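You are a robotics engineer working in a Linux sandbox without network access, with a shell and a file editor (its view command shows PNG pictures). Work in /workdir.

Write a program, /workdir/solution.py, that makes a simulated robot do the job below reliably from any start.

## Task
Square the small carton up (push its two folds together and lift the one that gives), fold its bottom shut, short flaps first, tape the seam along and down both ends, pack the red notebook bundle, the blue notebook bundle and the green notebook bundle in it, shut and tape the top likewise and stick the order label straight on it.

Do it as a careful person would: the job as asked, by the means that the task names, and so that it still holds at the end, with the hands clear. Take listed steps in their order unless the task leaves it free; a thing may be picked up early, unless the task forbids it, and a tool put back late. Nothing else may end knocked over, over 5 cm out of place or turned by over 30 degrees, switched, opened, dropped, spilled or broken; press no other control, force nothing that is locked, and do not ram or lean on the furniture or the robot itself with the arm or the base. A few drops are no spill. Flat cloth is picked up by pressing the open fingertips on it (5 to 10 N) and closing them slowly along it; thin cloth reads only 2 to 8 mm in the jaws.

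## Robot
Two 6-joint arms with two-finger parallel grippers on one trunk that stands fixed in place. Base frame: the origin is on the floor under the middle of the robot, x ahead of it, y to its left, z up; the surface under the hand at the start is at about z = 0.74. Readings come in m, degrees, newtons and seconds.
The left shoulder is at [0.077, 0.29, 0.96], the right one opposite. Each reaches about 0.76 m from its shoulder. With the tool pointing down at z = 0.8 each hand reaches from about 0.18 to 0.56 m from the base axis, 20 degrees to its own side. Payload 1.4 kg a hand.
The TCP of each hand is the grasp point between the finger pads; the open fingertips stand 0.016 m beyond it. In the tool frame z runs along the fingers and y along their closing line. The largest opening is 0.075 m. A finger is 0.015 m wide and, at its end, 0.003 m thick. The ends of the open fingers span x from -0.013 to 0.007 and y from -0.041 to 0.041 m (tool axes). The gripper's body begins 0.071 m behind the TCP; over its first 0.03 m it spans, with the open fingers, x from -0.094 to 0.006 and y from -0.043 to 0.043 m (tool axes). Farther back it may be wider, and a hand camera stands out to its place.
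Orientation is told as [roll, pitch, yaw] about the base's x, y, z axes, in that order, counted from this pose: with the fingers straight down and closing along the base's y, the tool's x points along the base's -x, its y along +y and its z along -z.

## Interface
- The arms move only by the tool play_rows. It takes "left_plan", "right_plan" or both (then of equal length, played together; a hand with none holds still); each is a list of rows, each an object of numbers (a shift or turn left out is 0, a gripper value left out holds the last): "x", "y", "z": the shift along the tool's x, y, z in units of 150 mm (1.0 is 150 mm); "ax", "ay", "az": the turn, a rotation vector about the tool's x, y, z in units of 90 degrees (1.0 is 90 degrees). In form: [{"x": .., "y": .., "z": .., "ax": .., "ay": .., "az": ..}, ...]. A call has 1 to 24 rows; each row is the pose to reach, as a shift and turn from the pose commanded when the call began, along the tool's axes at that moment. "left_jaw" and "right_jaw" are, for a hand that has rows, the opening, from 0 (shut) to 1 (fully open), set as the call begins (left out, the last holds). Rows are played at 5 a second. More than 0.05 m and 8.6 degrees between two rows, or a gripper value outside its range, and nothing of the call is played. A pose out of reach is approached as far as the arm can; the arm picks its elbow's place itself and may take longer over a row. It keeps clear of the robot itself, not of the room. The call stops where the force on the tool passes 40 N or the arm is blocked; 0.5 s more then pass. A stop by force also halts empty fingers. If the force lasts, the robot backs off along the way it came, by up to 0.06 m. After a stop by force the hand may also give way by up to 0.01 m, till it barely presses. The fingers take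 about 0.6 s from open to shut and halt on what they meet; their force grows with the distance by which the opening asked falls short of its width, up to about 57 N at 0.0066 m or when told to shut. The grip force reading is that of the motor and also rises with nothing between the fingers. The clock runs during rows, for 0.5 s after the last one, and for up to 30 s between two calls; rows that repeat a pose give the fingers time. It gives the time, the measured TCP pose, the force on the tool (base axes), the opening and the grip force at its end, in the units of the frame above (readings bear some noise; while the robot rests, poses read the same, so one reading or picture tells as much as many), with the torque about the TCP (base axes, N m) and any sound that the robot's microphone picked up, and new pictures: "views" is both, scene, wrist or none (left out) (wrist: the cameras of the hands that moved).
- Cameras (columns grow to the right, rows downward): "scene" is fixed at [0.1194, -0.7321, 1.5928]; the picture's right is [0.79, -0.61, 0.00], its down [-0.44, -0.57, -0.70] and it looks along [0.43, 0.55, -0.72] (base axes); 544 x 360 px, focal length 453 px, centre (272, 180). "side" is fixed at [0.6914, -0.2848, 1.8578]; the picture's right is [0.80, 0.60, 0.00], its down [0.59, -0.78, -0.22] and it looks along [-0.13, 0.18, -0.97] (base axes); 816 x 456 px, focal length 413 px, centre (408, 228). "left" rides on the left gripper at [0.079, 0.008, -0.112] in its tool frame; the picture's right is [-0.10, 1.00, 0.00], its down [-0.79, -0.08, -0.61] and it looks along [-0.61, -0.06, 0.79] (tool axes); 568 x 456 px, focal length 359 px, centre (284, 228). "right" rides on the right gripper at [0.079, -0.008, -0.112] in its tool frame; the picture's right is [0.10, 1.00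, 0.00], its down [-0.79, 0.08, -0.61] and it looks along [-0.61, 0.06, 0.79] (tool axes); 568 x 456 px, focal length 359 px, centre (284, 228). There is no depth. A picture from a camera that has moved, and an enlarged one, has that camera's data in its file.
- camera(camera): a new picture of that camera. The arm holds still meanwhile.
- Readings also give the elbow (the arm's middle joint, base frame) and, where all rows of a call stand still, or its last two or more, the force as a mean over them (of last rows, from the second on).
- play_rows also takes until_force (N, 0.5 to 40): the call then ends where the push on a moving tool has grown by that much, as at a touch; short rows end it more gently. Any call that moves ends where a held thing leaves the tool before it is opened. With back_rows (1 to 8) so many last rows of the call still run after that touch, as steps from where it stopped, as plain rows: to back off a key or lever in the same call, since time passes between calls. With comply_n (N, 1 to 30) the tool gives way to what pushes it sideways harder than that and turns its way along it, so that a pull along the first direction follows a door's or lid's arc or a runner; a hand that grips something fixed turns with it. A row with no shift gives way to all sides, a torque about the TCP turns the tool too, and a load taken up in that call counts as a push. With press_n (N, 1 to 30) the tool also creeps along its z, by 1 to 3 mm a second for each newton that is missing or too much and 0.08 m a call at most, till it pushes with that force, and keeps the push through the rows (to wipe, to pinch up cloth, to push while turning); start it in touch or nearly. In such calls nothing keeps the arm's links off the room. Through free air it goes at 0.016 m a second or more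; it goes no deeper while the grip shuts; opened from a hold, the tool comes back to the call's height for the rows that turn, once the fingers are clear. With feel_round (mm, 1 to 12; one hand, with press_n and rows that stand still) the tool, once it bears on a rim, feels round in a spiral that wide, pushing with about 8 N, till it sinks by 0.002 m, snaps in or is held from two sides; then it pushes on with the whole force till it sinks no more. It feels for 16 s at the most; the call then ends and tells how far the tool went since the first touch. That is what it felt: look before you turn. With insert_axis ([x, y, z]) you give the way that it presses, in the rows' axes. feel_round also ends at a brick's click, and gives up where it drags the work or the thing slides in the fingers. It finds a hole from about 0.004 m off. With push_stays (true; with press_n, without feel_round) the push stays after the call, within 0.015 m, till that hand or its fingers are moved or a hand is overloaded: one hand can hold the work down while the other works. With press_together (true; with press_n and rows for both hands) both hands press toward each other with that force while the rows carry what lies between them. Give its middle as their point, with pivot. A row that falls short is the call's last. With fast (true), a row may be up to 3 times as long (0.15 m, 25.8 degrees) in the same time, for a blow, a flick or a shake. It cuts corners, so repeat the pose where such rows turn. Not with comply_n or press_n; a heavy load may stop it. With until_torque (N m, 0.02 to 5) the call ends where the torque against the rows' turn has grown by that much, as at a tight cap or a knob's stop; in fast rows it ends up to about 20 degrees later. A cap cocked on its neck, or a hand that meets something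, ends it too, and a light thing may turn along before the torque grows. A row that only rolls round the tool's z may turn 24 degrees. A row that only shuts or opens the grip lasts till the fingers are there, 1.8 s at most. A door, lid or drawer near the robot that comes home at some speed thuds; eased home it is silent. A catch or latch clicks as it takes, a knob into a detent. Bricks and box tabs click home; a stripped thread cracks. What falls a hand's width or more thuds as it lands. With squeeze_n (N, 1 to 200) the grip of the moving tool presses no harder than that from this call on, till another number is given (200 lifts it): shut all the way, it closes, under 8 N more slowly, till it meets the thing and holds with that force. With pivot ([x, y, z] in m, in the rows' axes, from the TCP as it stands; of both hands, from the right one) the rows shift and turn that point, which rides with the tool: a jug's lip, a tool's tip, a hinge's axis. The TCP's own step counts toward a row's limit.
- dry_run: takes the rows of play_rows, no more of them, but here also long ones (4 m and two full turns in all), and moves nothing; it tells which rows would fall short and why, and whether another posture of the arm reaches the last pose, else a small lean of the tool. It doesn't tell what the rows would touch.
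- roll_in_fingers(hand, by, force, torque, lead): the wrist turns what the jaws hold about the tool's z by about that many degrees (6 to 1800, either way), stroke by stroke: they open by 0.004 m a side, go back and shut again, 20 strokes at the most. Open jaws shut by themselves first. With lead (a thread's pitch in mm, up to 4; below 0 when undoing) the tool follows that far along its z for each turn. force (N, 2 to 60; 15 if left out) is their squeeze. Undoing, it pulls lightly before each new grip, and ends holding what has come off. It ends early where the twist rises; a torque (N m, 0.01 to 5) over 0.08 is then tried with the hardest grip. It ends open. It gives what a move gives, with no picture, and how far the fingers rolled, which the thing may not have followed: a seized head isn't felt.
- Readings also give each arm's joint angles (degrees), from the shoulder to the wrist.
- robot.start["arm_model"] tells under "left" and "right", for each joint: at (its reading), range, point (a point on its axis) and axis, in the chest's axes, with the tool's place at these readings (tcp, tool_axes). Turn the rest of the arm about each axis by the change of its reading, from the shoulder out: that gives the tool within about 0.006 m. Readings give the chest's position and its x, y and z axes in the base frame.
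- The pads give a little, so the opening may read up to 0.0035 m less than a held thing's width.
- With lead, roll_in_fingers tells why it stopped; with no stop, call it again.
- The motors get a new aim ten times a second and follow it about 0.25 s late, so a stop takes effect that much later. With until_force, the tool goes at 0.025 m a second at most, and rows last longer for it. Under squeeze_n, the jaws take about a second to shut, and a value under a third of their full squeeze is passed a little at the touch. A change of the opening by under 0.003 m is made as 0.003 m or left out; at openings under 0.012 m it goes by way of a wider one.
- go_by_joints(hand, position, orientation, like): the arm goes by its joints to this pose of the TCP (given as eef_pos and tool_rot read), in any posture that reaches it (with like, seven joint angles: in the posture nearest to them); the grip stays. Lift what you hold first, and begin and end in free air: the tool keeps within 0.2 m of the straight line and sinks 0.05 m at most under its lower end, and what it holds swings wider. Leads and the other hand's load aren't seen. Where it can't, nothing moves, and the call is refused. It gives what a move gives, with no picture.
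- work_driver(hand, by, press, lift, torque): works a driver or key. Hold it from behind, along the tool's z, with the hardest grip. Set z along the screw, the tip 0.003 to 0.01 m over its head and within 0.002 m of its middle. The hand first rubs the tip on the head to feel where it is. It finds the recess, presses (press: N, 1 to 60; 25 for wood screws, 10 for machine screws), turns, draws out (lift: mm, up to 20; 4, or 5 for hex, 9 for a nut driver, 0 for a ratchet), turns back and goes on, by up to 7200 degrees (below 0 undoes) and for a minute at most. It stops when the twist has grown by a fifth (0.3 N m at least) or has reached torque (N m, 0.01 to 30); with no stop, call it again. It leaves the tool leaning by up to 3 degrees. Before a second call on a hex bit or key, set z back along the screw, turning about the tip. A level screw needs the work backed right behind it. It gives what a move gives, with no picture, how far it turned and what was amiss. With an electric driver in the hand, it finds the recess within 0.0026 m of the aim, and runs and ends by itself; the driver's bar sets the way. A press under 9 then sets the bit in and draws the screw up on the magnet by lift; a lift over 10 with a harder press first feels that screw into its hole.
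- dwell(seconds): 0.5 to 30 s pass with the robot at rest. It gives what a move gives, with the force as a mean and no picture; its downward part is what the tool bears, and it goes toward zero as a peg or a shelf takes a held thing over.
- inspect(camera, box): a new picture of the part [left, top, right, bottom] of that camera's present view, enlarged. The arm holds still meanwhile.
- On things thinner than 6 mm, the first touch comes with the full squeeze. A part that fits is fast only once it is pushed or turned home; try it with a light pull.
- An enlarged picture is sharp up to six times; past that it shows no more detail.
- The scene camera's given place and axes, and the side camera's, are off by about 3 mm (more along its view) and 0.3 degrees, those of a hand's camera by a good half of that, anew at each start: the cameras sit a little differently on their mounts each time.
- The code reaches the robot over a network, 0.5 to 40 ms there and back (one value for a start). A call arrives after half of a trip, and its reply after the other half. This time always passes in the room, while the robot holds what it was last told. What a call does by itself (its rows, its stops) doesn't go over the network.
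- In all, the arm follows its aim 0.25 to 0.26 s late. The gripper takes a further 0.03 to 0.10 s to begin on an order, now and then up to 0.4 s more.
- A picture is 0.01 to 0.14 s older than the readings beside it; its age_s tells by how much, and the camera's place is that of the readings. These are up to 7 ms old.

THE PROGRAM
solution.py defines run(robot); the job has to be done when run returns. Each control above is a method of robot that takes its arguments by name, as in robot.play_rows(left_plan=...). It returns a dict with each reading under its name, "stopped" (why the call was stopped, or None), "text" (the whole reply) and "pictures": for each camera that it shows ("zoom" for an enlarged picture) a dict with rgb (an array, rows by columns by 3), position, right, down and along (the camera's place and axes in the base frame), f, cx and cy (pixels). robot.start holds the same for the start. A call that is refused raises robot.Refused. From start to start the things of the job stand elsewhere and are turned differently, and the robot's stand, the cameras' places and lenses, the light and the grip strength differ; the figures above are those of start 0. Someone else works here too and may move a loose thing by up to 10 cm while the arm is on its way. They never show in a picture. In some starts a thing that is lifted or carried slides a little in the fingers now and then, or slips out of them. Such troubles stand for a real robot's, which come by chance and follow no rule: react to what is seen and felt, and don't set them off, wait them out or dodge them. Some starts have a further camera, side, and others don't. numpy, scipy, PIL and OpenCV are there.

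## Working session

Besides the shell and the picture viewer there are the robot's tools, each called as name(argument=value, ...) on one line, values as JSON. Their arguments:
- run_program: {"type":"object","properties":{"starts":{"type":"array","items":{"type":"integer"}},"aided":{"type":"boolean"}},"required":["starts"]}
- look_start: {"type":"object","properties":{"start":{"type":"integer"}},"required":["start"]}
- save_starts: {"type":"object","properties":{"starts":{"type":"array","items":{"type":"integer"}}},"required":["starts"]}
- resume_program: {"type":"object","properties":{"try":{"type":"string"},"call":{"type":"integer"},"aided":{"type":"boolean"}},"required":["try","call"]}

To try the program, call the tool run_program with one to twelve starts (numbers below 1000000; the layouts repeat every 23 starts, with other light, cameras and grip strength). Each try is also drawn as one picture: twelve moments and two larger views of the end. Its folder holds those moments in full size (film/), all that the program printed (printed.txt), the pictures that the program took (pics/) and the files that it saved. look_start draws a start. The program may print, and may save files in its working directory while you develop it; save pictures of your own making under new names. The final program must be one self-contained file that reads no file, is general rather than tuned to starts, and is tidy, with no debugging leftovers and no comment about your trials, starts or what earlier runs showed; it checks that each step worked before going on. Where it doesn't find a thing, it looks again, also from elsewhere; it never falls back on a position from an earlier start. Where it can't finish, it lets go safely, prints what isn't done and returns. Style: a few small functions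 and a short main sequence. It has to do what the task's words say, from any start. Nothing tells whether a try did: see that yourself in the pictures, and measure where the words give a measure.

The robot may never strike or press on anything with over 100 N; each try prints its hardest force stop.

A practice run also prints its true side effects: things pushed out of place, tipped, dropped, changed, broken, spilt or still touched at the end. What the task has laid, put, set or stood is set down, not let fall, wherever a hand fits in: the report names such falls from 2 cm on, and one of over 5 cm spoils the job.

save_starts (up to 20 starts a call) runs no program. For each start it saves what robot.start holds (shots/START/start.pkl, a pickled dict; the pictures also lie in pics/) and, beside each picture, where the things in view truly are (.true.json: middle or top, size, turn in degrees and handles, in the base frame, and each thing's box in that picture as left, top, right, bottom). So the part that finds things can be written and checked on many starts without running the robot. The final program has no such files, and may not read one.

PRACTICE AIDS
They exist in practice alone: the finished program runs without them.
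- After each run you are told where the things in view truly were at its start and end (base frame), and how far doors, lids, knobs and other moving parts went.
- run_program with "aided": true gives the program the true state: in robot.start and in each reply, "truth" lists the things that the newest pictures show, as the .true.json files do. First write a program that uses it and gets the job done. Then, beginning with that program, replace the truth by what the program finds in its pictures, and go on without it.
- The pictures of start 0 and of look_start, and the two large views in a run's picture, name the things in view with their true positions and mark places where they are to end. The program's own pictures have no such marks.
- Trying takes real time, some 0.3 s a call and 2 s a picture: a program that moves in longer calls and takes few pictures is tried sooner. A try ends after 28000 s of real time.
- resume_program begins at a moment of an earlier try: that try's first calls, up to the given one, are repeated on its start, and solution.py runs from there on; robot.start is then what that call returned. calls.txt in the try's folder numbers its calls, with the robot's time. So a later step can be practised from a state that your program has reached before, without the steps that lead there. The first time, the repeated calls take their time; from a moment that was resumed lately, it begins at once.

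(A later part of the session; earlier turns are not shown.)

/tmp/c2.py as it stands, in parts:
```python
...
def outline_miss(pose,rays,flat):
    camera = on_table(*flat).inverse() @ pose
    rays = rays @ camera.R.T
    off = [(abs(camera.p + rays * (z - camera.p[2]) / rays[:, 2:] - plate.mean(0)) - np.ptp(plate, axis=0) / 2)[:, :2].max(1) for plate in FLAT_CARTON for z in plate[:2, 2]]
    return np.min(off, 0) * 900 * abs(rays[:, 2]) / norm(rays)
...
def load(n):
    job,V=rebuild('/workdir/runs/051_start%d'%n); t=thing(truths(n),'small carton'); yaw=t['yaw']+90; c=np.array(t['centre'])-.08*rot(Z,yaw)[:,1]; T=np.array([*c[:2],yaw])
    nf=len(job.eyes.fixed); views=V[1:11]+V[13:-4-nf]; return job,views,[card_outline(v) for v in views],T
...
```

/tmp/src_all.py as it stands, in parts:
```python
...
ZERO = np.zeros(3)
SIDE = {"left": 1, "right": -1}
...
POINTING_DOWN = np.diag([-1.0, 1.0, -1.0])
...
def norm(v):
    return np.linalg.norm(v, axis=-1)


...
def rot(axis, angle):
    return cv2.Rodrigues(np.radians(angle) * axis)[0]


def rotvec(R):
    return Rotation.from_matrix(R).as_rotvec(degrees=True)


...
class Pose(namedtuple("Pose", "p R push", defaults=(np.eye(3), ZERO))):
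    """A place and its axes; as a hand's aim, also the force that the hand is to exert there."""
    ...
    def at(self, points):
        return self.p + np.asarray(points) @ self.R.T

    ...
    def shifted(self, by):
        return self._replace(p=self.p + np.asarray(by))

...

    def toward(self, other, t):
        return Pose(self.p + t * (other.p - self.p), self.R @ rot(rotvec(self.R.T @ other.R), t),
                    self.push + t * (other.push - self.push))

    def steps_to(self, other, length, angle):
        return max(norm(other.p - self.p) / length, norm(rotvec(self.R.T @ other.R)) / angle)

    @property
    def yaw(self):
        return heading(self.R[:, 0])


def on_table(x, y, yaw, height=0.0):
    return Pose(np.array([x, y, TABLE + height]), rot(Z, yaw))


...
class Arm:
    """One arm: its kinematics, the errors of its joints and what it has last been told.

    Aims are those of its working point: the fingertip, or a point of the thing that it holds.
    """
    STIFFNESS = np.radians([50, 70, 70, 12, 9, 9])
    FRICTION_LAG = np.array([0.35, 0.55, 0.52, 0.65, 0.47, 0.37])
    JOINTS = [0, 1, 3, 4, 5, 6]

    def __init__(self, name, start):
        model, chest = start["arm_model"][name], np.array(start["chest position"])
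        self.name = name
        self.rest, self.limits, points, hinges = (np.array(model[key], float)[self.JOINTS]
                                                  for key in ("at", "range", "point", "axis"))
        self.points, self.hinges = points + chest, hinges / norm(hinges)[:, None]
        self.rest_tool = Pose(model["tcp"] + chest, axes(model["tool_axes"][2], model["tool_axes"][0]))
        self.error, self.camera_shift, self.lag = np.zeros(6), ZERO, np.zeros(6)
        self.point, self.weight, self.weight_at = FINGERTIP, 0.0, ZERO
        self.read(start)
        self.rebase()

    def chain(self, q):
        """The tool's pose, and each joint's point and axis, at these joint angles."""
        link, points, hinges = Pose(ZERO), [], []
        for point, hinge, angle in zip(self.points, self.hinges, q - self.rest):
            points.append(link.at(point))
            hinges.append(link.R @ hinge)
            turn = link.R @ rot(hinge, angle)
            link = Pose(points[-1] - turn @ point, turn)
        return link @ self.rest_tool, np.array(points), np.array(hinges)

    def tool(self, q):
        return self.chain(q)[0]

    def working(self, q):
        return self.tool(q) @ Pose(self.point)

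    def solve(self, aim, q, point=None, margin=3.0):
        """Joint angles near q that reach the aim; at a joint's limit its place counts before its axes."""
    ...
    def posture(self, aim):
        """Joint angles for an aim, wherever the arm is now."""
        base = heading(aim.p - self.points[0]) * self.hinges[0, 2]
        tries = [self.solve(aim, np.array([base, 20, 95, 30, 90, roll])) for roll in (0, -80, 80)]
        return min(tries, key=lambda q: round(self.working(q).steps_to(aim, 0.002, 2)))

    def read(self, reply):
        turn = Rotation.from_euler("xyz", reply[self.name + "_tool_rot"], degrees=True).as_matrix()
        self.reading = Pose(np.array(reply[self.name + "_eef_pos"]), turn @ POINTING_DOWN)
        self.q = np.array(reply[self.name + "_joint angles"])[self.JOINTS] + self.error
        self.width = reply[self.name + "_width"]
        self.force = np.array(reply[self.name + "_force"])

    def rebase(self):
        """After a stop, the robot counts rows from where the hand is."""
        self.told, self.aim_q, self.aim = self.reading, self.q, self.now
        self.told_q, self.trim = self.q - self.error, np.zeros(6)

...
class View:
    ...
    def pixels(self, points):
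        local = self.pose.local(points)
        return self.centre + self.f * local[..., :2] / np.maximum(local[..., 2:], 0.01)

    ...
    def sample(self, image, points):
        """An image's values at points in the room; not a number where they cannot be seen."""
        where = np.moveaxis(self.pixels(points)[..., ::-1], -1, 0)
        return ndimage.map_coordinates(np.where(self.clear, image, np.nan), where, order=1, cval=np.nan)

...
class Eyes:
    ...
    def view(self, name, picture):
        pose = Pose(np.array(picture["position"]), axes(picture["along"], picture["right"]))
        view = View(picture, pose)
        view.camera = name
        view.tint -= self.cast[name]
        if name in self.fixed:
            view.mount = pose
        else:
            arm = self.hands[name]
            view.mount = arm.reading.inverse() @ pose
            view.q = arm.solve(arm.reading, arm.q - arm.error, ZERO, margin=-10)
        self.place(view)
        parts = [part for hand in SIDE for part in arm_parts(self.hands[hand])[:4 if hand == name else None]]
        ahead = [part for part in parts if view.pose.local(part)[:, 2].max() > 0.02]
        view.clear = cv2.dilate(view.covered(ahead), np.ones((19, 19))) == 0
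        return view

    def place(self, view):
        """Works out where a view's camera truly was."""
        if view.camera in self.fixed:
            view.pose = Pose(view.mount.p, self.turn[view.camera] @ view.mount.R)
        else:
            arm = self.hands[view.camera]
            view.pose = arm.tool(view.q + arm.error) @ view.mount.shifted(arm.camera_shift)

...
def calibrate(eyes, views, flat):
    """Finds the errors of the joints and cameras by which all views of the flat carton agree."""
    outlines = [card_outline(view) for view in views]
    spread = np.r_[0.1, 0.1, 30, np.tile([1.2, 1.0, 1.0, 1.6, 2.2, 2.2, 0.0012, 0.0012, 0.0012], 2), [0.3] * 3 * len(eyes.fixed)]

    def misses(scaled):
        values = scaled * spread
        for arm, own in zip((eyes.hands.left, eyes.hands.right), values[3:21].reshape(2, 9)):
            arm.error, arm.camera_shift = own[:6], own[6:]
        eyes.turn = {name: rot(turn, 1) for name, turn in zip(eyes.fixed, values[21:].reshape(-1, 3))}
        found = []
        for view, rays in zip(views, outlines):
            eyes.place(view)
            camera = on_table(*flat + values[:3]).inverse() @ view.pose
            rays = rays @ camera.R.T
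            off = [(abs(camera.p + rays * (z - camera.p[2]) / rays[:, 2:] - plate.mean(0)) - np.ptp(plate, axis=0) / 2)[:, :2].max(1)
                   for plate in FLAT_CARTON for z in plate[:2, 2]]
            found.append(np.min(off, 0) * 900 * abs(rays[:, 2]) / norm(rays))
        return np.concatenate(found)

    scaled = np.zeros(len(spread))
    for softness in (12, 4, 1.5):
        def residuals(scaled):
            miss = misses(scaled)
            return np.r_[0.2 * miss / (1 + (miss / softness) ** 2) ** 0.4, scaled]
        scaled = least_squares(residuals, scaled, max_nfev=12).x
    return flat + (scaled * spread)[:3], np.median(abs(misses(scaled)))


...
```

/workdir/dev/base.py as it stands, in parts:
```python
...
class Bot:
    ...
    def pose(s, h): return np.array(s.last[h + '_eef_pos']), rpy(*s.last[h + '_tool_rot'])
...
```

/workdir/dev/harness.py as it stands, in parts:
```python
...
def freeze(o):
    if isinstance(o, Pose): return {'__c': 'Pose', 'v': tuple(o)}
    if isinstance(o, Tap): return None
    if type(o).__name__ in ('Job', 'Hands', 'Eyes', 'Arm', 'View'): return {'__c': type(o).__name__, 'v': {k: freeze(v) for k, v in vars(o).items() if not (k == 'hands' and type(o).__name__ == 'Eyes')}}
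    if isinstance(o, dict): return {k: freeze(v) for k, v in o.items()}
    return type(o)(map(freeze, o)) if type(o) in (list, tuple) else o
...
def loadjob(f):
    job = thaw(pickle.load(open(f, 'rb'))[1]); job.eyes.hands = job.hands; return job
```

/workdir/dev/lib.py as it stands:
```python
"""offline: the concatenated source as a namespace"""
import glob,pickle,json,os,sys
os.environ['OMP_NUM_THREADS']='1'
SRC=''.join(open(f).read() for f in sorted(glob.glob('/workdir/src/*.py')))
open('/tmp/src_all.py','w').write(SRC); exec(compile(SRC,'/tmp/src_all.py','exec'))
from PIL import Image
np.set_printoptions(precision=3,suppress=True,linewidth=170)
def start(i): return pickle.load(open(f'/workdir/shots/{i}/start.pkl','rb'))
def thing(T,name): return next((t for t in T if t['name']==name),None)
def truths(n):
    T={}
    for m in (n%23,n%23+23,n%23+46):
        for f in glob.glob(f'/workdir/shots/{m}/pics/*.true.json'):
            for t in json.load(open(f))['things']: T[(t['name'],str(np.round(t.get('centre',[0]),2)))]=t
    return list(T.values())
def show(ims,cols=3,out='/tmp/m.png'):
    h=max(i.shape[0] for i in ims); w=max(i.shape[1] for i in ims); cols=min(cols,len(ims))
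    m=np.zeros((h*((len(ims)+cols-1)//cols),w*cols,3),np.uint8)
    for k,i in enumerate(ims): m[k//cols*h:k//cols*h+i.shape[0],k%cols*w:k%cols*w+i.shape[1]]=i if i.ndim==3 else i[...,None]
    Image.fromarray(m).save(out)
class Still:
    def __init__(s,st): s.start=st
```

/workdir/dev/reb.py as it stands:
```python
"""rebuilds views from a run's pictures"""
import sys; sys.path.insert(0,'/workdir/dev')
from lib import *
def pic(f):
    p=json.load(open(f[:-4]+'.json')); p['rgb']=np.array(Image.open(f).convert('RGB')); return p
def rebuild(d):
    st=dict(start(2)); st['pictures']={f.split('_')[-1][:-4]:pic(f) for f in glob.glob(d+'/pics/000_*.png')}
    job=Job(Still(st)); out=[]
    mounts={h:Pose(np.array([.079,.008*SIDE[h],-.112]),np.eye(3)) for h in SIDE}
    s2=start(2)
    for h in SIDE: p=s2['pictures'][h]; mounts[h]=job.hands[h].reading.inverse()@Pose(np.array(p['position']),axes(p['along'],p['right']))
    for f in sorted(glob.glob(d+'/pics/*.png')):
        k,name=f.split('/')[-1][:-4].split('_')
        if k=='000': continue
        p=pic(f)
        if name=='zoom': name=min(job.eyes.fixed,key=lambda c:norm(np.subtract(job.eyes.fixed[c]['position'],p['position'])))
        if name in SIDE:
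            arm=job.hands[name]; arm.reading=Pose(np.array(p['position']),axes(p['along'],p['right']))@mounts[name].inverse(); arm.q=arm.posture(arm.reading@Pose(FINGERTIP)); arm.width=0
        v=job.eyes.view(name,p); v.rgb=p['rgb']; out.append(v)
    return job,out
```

```bash
cd /workdir && cat > /tmp/c4.py <<'E'
import sys; sys.path.insert(0,'/tmp')
from c2 import *
def cal2(job,views,O,T,fix,model,extra,js=[1.5,1,1,2,2.2,3]):
    per=np.r_[js,[.0012]*3,extra]; n=len(per)
    spread=np.r_[np.array([.1,.1,30])*(1e-4 if fix else 1),per,per,[.3]*6]
    def misses(x):
        v=x*spread; out=[]
        for w,r in zip(views,O):
            if w.camera in SIDE:
                a=v[3+n*(w.camera=='right'):][:n]; P=model(job.hands[w.camera],w.q,a[:6],a[9:])@w.mount.shifted(a[6:9])
            else: P=Pose(w.mount.p,rot(v[-6:][3*(w.camera=='side'):][:3],1)@w.mount.R)
            out.append(outline_miss(P,r,T+v[:3]))
        return np.concatenate(out)
    x=np.zeros(len(spread))
    for s in (12,4,1.5):
        def res(x): m=misses(x); return np.r_[.2*m/(1+(m/s)**2)**.4,x]
        R=least_squares(res,x,max_nfev=12); x=R.x
    v=x*spread
    return '%.1f %.2f'%(R.cost,np.median(abs(misses(x)))),(v[:3]*[1e3,1e3,1]).round(1),v[3:9].round(1),v[12:3+n],v[3+n:9+n].round(1),v[12+n:3+2*n]
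def H1(arm,q,e,x): return arm.tool(q+e).shifted(-x[0]*(arm.tool(arm.q0+e).p-arm.tool(arm.q0).p))
def H2(arm,q,e,x): P=arm.tool(q+e); return P.shifted(-x[0]*(P.p-arm.tool(q).p))
def H3(arm,q,e,x): return H2(arm,q,e,x).shifted(x[1:])
if __name__=='__main__':
  for n in map(int,sys.argv[1:]):
    job,views,O,T=load(n)
    for h in SIDE: job.hands[h].q0=Arm(h,start(n)).q
    for m,ex in ((H1,[1]),(H2,[1]),(H3,[1,.004,.004,.004])): print(n,m.__name__,*cal2(job,views,O,T,1,m,ex))
E
python3 /tmp/c4.py 5 9 2 > /tmp/a.txt & python3 /tmp/c4.py 22 18 21; wait; cat /tmp/a.txt
```

```text
22 H1 58.3 1.08 [ 0. -0. -0.] [-0.  -0.   0.3 -0.1  0.5 -1.7] [-0.629] [ 0.2  0.2 -0.5 -2.4 -0.4 -1.4] [0.979]
22 H2 67.1 1.28 [ 0. -0. -0.] [-0.1  0.1  0.3 -0.   0.5 -1.7] [-0.255] [-0.3 -0.4  0.2 -2.3 -0.1 -1.8] [0.446]
22 H3 58.9 0.95 [ 0. -0. -0.] [-0.1  0.1  0.3 -0.1  0.5 -1.8] [-0.244 -0.001  0.002  0.   ] [-0.6 -0.2  0.2 -2.1 -0.4 -2. ] [-0.868 -0.009  0.004  0.001]
18 H1 60.2 0.86 [ 0. -0.  0.] [-2.6  0.6  0.9  2.7 -1.6  0.6] [0.332] [ 0.7 -0.  -0.4 -0.4  1.5  1.6] [0.466]
18 H2 62.8 0.95 [-0.  0.  0.] [-2.3  0.4  0.6  2.2 -1.5  0.6] [-0.282] [ 0.5  0.2 -0.3 -0.4  1.5  1.6] [-0.167]
18 H3 57.4 0.76 [-0. -0.  0.] [-1.8  0.6  0.3  2.7 -1.6  1.1] [-0.296  0.007  0.    -0.001] [ 0.4 -0.2 -0.3 -0.4  1.5  1.4] [-0.14  -0.002  0.    -0.001]
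21 H1 54.2 1.00 [-0. -0.  0.] [-1.6  0.3  0.2  0.7 -1.8  0.3] [-0.686] [-0.1  0.1  0.1  1.1  0.5 -2.2] [0.563]
21 H2 55.2 0.94 [-0. -0.  0.] [-1.2  0.3  0.2  0.7 -1.7  0.7] [-0.471] [ 0.1  0.4 -0.2  1.   0.5 -2.1] [0.259]
21 H3 46.4 0.71 [-0. -0.  0.] [-0.8  0.4  0.2  0.7 -1.8  0.9] [-0.3    0.002  0.006  0.001] [ 0.3  0.4 -0.2  1.8  0.4 -1.9] [ 0.107  0.008 -0.    -0.002]
5 H1 72.5 1.07 [-0.  0. -0.] [-0.2  0.1  0.3 -3.3 -3.2  2.7] [1.072] [-1.7  0.3 -0.5  3.3 -2.3 -5.7] [0.753]
5 H2 92.5 1.47 [-0. -0. -0.] [-1.4 -1.3 -0.8 -1.1 -4.1  1.4] [1.477] [-1.8  0.9  0.8  2.3 -2.4 -6.3] [1.139]
5 H3 63.3 0.72 [-0. -0. -0.] [-0.9  0.1  0.  -3.4 -3.4  2.1] [ 0.518 -0.008  0.009 -0.004] [-0.7  0.7  0.6  2.9 -2.7 -5.3] [ 0.369  0.014 -0.002  0.001]
9 H1 60.3 0.88 [-0.  0.  0.] [-0.3  0.7  0.1 -2.6 -1.5 -1.3] [1.025] [ 0.3  0.4 -0.6  3.   1.7 -4.6] [0.926]
9 H2 78.2 1.18 [-0. -0.  0.] [-0.4 -1.3 -0.6 -0.3 -1.8 -1.5] [1.272] [ 1.8  0.7 -0.   2.   1.5 -3.4] [0.662]
9 H3 57.7 0.73 [-0. -0.  0.] [-0.   0.4  0.  -2.6 -1.6 -1.3] [ 0.337 -0.002  0.008 -0.002] [ 1.2  0.3  0.2  2.9  1.7 -3.7] [ 0.439  0.01   0.002 -0.002]
2 H1 53.3 0.78 [-0. -0. -0.] [-1.   0.3 -0.3  0.1 -2.3  1. ] [1.332] [ 0.8  0.7 -0.5 -0.7  2.2  2.8] [-0.071]
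2 H2 53.9 0.80 [ 0. -0. -0.] [-1.   0.2  0.1 -0.1 -2.   1.4] [-0.81] [ 0.9  0.8 -0.6 -0.8  2.3  2.9] [0.088]
2 H3 52.5 0.79 [-0. -0. -0.] [-0.9  0.2  0.  -0.1 -2.2  1.1] [-0.449 -0.001  0.003 -0.001] [ 0.8  0.9 -0.5 -0.8  2.3  2.8] [0.107 0.001 0.    0.001]
```

```bash
cd /workdir && cat > /tmp/c5.py <<'E'
import sys; sys.path.insert(0,'/tmp')
from c4 import *
def B(arm,q,e,x): return Pose(arm.points[0]+x[:3],rot(np.r_[x[3:5],0],1))@Pose(-arm.points[0])@arm.tool(q+e)@Pose(x[5:8])
def G(arm,q,e,x):
    t,p,h=arm.chain(q); tq=np.cross(h,t.at([-.03,0,-.1])-p)@(-7*Z); tq[1]+=np.cross(h[1],p[2]-p[1])@(-10*Z); tq[1:3]+=np.cross(h[1:3],p[3]-p[1:3])@(-10*Z)
    return B(arm,q,e+tq*x[8:14],x)
def K(arm,q,e,x): return B(arm,q,e+(q-[30,20,90,40,90,0])*x[8:14],x)
for n in map(int,sys.argv[1:]):
    job,views,O,T=load(n)
    for nm,m,ex in (('base',B,[.01]*3+[1e-4]*2+[1e-6]*3),('tilt',B,[.01]*3+[1.5]*2+[1e-6]*3),('tool',B,[.01]*3+[1e-4]*2+[.004]*3),('grav',G,[.01]*3+[1e-4]*2+[1e-6]*3+[.2,.2,.2,1,1,1]),('gain',K,[.01]*3+[1e-4]*2+[1e-6]*3+[.01]*6)):
        r=cal2(job,views,O,T,1,m,ex); E=[]
        for h,e,x in (('left',r[2],r[3]),('right',r[4],r[5])):
            a=job.hands[h]; Q=[a.posture(Pose(np.array([x_,y_*SIDE[h],.8]),POINTING_DOWN)) for x_,y_ in ((.3,.1),(.45,.1),(.3,.3),(.45,.3),(.35,0))]
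            d=np.array([m(a,q,e,x).p-a.tool(q).p for q in Q])*1e3; E+=[d.mean(0).round(),d.std(0).round()]
        print(n,nm,r[0],*E,*([r[3][abs(r[3])>1e-4][3:],r[5][abs(r[5])>1e-4][3:]]))
E
python3 /tmp/c5.py 5 9 > /tmp/a.txt & python3 /tmp/c5.py 22 18; wait; cat /tmp/a.txt
```

```text
22 base 57.7 1.05 [-1.  7. -1.] [0. 0. 0.] [-1.  5. -0.] [2. 4. 0.] [] []
22 tilt 52.6 0.83 [-0.  7.  2.] [0. 0. 1.] [-0.  2.  6.] [2. 4. 3.] [ 0.325 -0.181] [1.103 1.009]
22 tool 49.3 0.81 [3. 6. 1.] [1. 0. 0.] [3. 4. 0.] [1. 3. 1.] [-0.    -0.001] [-0.001  0.    -0.007]
22 grav 50.7 0.81 [-1.  5.  4.] [1. 1. 1.] [ 1.  4. -0.] [1. 3. 1.] [ 0.018  0.082  0.319  1.048 -0.051] [ 0.02  -0.024  1.095  1.52   0.056]
22 gain 50.7 0.81 [-2.  6.  3.] [1. 1. 0.] [1. 4. 2.] [2. 4. 0.] [ 0.     0.002  0.    -0.003 -0.006  0.003] [ 0.002 -0.002  0.001 -0.004 -0.015 -0.006]
18 base 54.1 0.72 [ 3. 10. -2.] [1. 5. 1.] [2. 1. 0.] [0. 2. 0.] [] []
18 tilt 49.2 0.65 [ 1. 11. -6.] [2. 5. 2.] [ 3. -1. -1.] [1. 2. 2.] [-0.443  0.848] [1.238 0.109]
18 tool 52.2 0.67 [ 3. 11. -3.] [2. 5. 1.] [-1.  1.  1.] [0. 2. 0.] [-0.001  0.001  0.   ] [ 0.002 -0.001 -0.001]
18 grav 53.0 0.66 [ 3.  9. -2.] [2. 5. 1.] [-0.  1.  1.] [1. 2. 0.] [ 0.017 -0.024  0.309  0.262  0.029] [ 0.001 -0.044  0.518 -0.699 -0.036]
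18 gain 53.5 0.70 [ 3. 10. -2.] [1. 5. 0.] [1. 1. 1.] [0. 2. 1.] [-0.003 -0.003 -0.001  0.003 -0.001 -0.001] [-0.001 -0.001  0.    -0.002  0.004  0.001]
5 base 55.3 0.76 [-0.  4. -2.] [2. 3. 1.] [ 2. -7. -2.] [1. 5. 1.] [] []
5 tilt 51.7 0.64 [-1.  3. -6.] [2. 3. 2.] [ 2. -8.  2.] [1. 5. 2.] [-0.662  0.018] [0.546 0.804]
5 tool 52.0 0.69 [-0.  2. -0.] [2. 3. 1.] [ 5. -5. -0.] [1. 5. 1.] [ 0.001 -0.001 -0.001] [-0.002  0.002 -0.003]
5 grav 52.0 0.68 [ 1.  3. -2.] [2. 3. 1.] [ 3. -7. -1.] [1. 5. 1.] [ 0.038  0.086  0.335 -0.094  0.106] [ 0.009 -0.046  0.716  0.962  0.055]
5 gain 51.7 0.65 [ 0.  3. -2.] [2. 3. 1.] [ 3. -8.  1.] [1. 5. 1.] [ 0.003  0.004 -0.001 -0.006  0.002 -0.005] [-0.003 -0.007  0.001  0.005 -0.008 -0.002]
9 base 52.7 0.77 [ 6.  5. -3.] [3. 2. 0.] [ 3. -4. -4.] [1. 3. 1.] [] []
9 tilt 49.3 0.68 [ 5.  6. -5.] [2. 2. 1.] [ 3. -6.  1.] [1. 3. 2.] [-0.185  0.051] [0.899 0.884]
9 tool 49.6 0.69 [ 7.  6. -2.] [2. 2. 0.] [ 4. -5. -3.] [1. 3. 1.] [-0.002  0.001 -0.001] [ 0.001 -0.001 -0.005]
9 grav 49.5 0.73 [ 6.  4. -2.] [3. 2. 1.] [ 3. -4. -4.] [1. 3. 1.] [0.032 0.048 0.352 0.527 0.035] [-0.004 -0.084  0.753  0.651  0.159]
9 gain 49.8 0.71 [ 6.  5. -1.] [3. 2. 0.] [ 3. -5. -2.] [1. 3. 1.] [ 0.003  0.004  0.    -0.003 -0.002 -0.002] [-0.01  -0.002  0.001 -0.007 -0.004]
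```

```bash
cd /workdir && python3 - <<'E'
import re
def sub(f,a,b):
    s=open(f).read(); assert s.count(a)==1,(f,a,s.count(a)); open(f,'w').write(s.replace(a,b))
open('dev/ed.py','w').write('''def sub(f,a,b):
    import glob; f=glob.glob('/workdir/src/%s_*.py'%f)[0] if str(f).isdigit() else '/workdir/'+f
    s=open(f).read(); assert s.count(a)==1,(f,a,s.count(a)); open(f,'w').write(s.replace(a,b))
def put(text):
    """replaces top-level functions/classes of the same name"""
    import glob,re
    for blk in re.split(r'\\n\\n\\n(?=def |class )',text.strip('\\n')):
        name=re.match(r'(?:def|class) (\\w+)',blk).group(1); hit=0
        for f in glob.glob('/workdir/src/*.py'):
            s=open(f).read(); m=re.search(r'^(?:def|class) %s\\b.*?(?=\\n\\n\\n|\\n?\\Z)'%name,s,re.S|re.M)
            if m: open(f,'w').write(s[:m.start()]+blk+s[m.end():]); hit=1; last=(f,blk)
        if not hit:
            s=open(last[0]).read(); open(last[0],'w').write(s.replace(last[1],last[1]+'\\n\\n\\n'+blk)); last=(last[0],blk)
def drop(*names):
    import glob,re
    for f in glob.glob('/workdir/src/*.py'):
        s=open(f).read()
        for name in names: s=re.sub(r'\\n\\n\\n(?:def|class) %s\\b.*?(?=\\n\\n\\n|\\n?\\Z)'%name,'',s,flags=re.S)
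        open(f,'w').write(s)
''')
import sys; sys.path.insert(0,'dev')
from ed import *
sub(1,"self.error, self.camera_shift, self.lag = np.zeros(6), ZERO, np.zeros(6)","self.error, self.shift, self.camera_shift, self.lag = np.zeros(6), ZERO, ZERO, np.zeros(6)")
sub(1,"link, points, hinges = Pose(ZERO), [], []","link, points, hinges = Pose(self.shift), [], []")
sub(1,"self.told, self.aim_q, self.aim = self.reading, self.q, self.now","self.told, self.aim_q, self.aim = self.reading.shifted(self.shift), self.q, self.now")
sub(1,'''    @property
    def now(self):''','''    def correct(self, error, miss, camera_shift):
        """Takes on the errors of the joints, of the tool's place over the table and of the camera's mount."""
        self.q, self.aim_q = self.q + error - self.error, self.aim_q + error - self.error
        self.shift = miss + self.tool(self.USUAL).p - self.tool(self.USUAL + error).p
        self.error, self.camera_shift = error, camera_shift
        self.told, self.aim = self.tool(self.told_q), self.working(self.aim_q)

    @property
    def now(self):''')
sub(1,"    JOINTS = [0, 1, 3, 4, 5, 6]\n","    JOINTS = [0, 1, 3, 4, 5, 6]\n    USUAL = np.array([23, 40, 102, 38, 90, 23])\n")
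sub(3,"view.q = arm.solve(arm.reading, arm.q","view.q = arm.solve(arm.reading.shifted(arm.shift), arm.q")
sub(3,"np.tile([1.2, 1.0, 1.0, 1.6, 2.2, 2.2, 0.0012, 0.0012, 0.0012], 2)","np.tile([1.2, 0.7, 0.7, 2.2, 2.2, 2.5] + [0.004] * 3 + [0.0015] * 3, 2)")
sub(3,"""values[3:21].reshape(2, 9)):
            arm.error, arm.camera_shift = own[:6], own[6:]""","""values[3:27].reshape(2, 12)):
            arm.correct(own[:6], own[6:9], own[9:])""")
sub(3,"values[21:].reshape","values[27:].reshape")
E
cat > /tmp/c1.py <<'E'
import sys; sys.path.insert(0,'/workdir/dev')
from reb import *
import time
exec(open('/workdir/dev/harness.py').read().split('def freeze')[1].join(['class Tap:pass\ndef freeze','']))
for n in map(int,sys.argv[1:]):
    job,V=rebuild('/workdir/runs/051_start%d'%n); t=thing(truths(n),'small carton'); yaw=t['yaw']+90; c=np.array(t['centre'])-.08*rot(Z,yaw)[:,1]; T=np.array([*c[:2],yaw])
    nf=len(job.eyes.fixed); views=V[1:11]+V[13:-4-nf]
    if n==2: print([job.hands[h].posture(Pose(np.array([.38,.16*SIDE[h],.79]),POINTING_DOWN)) for h in SIDE])
    t0=time.time(); flat,miss=calibrate(job.eyes,views,T)
    print(n,((flat-T)*[1e3,1e3,1]).round(1),'%.2f'%miss,job.hands.left.error.round(1),job.hands.right.error.round(1),(job.hands.left.shift*1e3).round(),(job.hands.right.shift*1e3).round(),*[rotvec(r).round(2) for r in job.eyes.turn.values()],'%.0fs'%(time.time()-t0))
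    for v in V: job.eyes.place(v)
    job.V=V; job.flat=flat; job.hands.robot=job.eyes.robot=None; pickle.dump((0,freeze(job)),open('/tmp/sv%d.pkl'%n,'wb'))
E
python3 /tmp/c1.py 2 5 9 > /tmp/a.txt & python3 /tmp/c1.py 14 18 21 22; wait; cat /tmp/a.txt
cat >> dev/lib.py <<'E'
exec('class Tap:pass\ndef freeze'+open('/workdir/dev/harness.py').read().split('def freeze')[1].split('# --')[0])
E
```

```text
14 [-1.5 -0.3  0.1] 0.69 [-0.  -0.4  0.2 -1.1 -0.   1.1] [0.3 0.4 0.7 0.7 1.3 3.6] [-4.  6. -4.] [ 7. -0.  5.] [-0.02  0.05  0.02] [-0.    0.02 -0.01] 8s
18 [-0.7 -5.   0.6] 0.68 [-0.5  0.2  0.1  3.4 -1.7  2.7] [ 0.8 -0.2 -0.3 -0.5  1.5  1.2] [16.  3. -5.] [-3. -6. -1.] [-0.21  0.12  0.02] [-0.09  0.13 -0.03] 8s
21 [-2.6 -1.6  0. ] 0.70 [ 0.1  0.2  0.2  0.8 -2.   1.6] [ 0.7 -0.  -0.3  2.1  0.3 -1.8] [ 7. 12. -1.] [ 8. -5. -5.] [-0.12 -0.03 -0.06] [-0.01  0.01 -0.05] 7s
22 [ 1.5 -4.4  0.1] 1.04 [ 0.   0.2  0.3 -0.1  0.5 -1.6] [ 0.2  0.2 -0.4 -2.6 -0.3 -1.5] [ 1. -1.  1.] [-11.  -5.   0.] [-0.2   0.04  0.09] [-0.11  0.04 -0.09] 7s
[array([21.037, 35.651, 99.155, 45.194, 90.003, 21.029]), array([21.04 , 35.662, 99.135, 45.202, 89.998, 21.035])]
2 [-4.  -2.7 -0.4] 0.79 [-0.4  0.  -0.1 -0.  -2.4  1.1] [ 0.3  0.7 -0.2 -0.9  2.2  2.6] [ 1.  6. -3.] [-4.  1.  1.] [-0.02 -0.01 -0.05] [-0.13  0.28 -0.08] 8s
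5 [-0.9  2.4 -0.1] 0.78 [-0.6 -0.1  0.2 -3.1 -3.1  2.4] [-0.7  0.7 -0.1  3.4 -2.6 -5. ] [-9. 16. -1.] [16.  2. -2.] [-0.19 -0.09 -0.14] [ 0.23  0.14 -0.13] 7s
9 [0.5 0.7 0.7] 0.78 [-0.3  0.3  0.1 -2.4 -1.5 -0.9] [ 1.   0.4 -0.3  3.1  1.6 -4.4] [-6. 10. -0.] [13.  2. -5.] [-0.04 -0.01 -0.02] [ 0.01  0.19 -0.06] 7s
```

```bash
cd /workdir && sed -i 's/USUAL = np.array(\[23, 40, 102, 38, 90, 23\])/USUAL = np.array([21, 36, 99, 45, 90, 21])/' src/1_core.py && python3 - <<'E'
import sys; sys.path.insert(0,'/workdir/dev')
from lib import *
ims=[]
for n in (5,18):
    j=loadjob('/tmp/sv%d.pkl'%n); ims+=[cv2.resize(v.rgb,None,fx=.62,fy=.62,interpolation=cv2.INTER_AREA) for v in [j.V[0]]+j.V[11:13]+j.V[-6:-1]]
show(ims,4)
E
```

```text
(no output)
```

View /tmp/m.png

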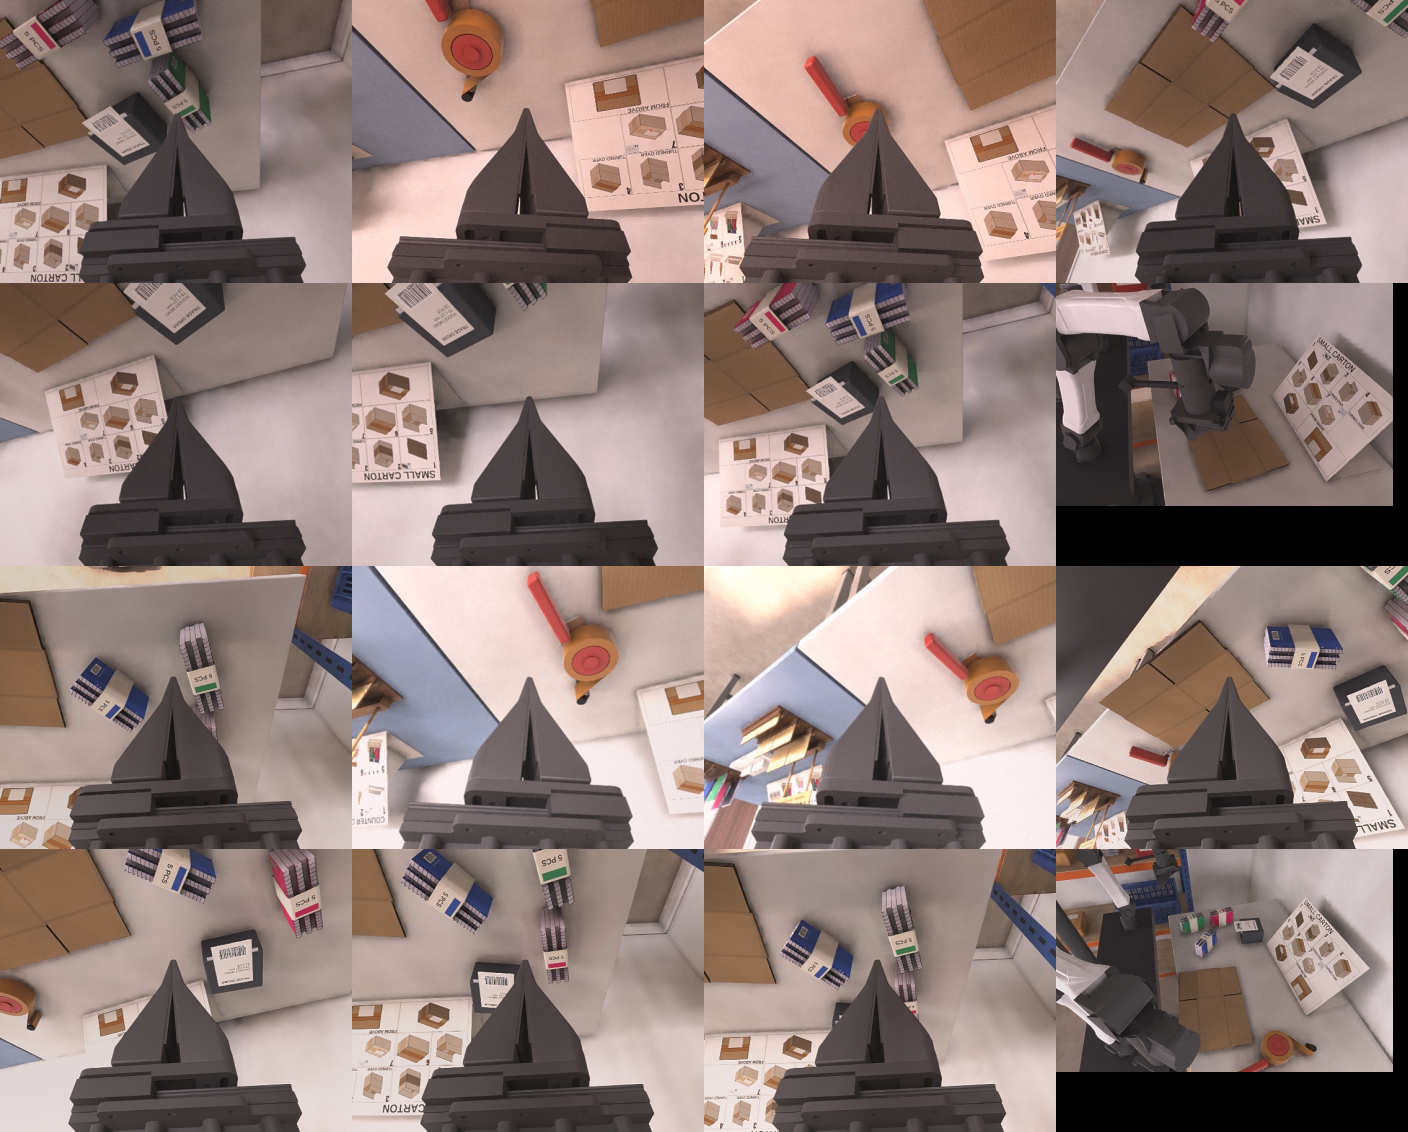

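```bash
cd /workdir && python3 - <<'E'
import sys; sys.path.insert(0,'/workdir/dev')
from lib import *
ims=[];L=[]
g=np.stack([*np.meshgrid(np.arange(-.09,.09,.0007),np.arange(.055,-.055,-.0007))],-1); g=np.dstack([g,0*g[...,0]])
for n in (2,5,18,22):
    j=loadjob('/tmp/sv%d.pkl'%n)
    for t in [t for t in truths(n) if t['name']=='notebook bundle'][:3]+[thing(truths(n),'order label')]:
        P=on_table(*t['centre'][:2],t['yaw']+90,.093 if 'bundle' in t['name'] else .075).at(g)
        V=[v for v in j.V if v.camera in SIDE and np.isnan(v.sample(v.light,P[::9,::9])).mean()<.12]
        if not V: print(n,t); ims.append(np.zeros((9,9))); continue
        v=min(V,key=lambda v:norm(v.pose.p-P[70,120])**2/(v.pose.p[2]-.83)); uv=np.float32(v.pixels(P)); ims.append(cv2.remap(v.rgb,uv[...,0],uv[...,1],cv2.INTER_LINEAR))
show(ims,4); print(t,thing(truths(n),'notebook bundle'))
E
```

```text
2 {'name': 'notebook bundle', 'centre': [0.492, 0.283, 0.786], 'size': [0.044, 0.127, 0.093], 'yaw': 27.0, 'tilt': 0, 'foot_top_z': [0.74, 0.833], 'box': [371, 212, 492, 297]}
5 {'name': 'notebook bundle', 'centre': [0.502, 0.194, 0.786], 'size': [0.044, 0.127, 0.093], 'yaw': -68.0, 'tilt': 0, 'foot_top_z': [0.74, 0.833], 'box': [355, 238, 394, 331]}
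18 {'name': 'notebook bundle', 'centre': [0.361, 0.326, 0.786], 'size': [0.044, 0.127, 0.093], 'yaw': -76.0, 'tilt': 0, 'foot_top_z': [0.74, 0.833], 'box': [355, 31, 437, 198]}
{'name': 'order label', 'centre': [0.634, 0.042, 0.815], 'size': [0.076, 0.114, 0.0], 'yaw': -101.0, 'tilt': 0, 'foot_top_z': [0.814, 0.816], 'box': [272, 314, 333, 362]} {'name': 'notebook bundle', 'centre': [0.368, -0.086, 0.786], 'size': [0.044, 0.127, 0.093], 'yaw': 112.0, 'tilt': 0, 'foot_top_z': [0.74, 0.833], 'box': [71, 107, 208, 233]}
```

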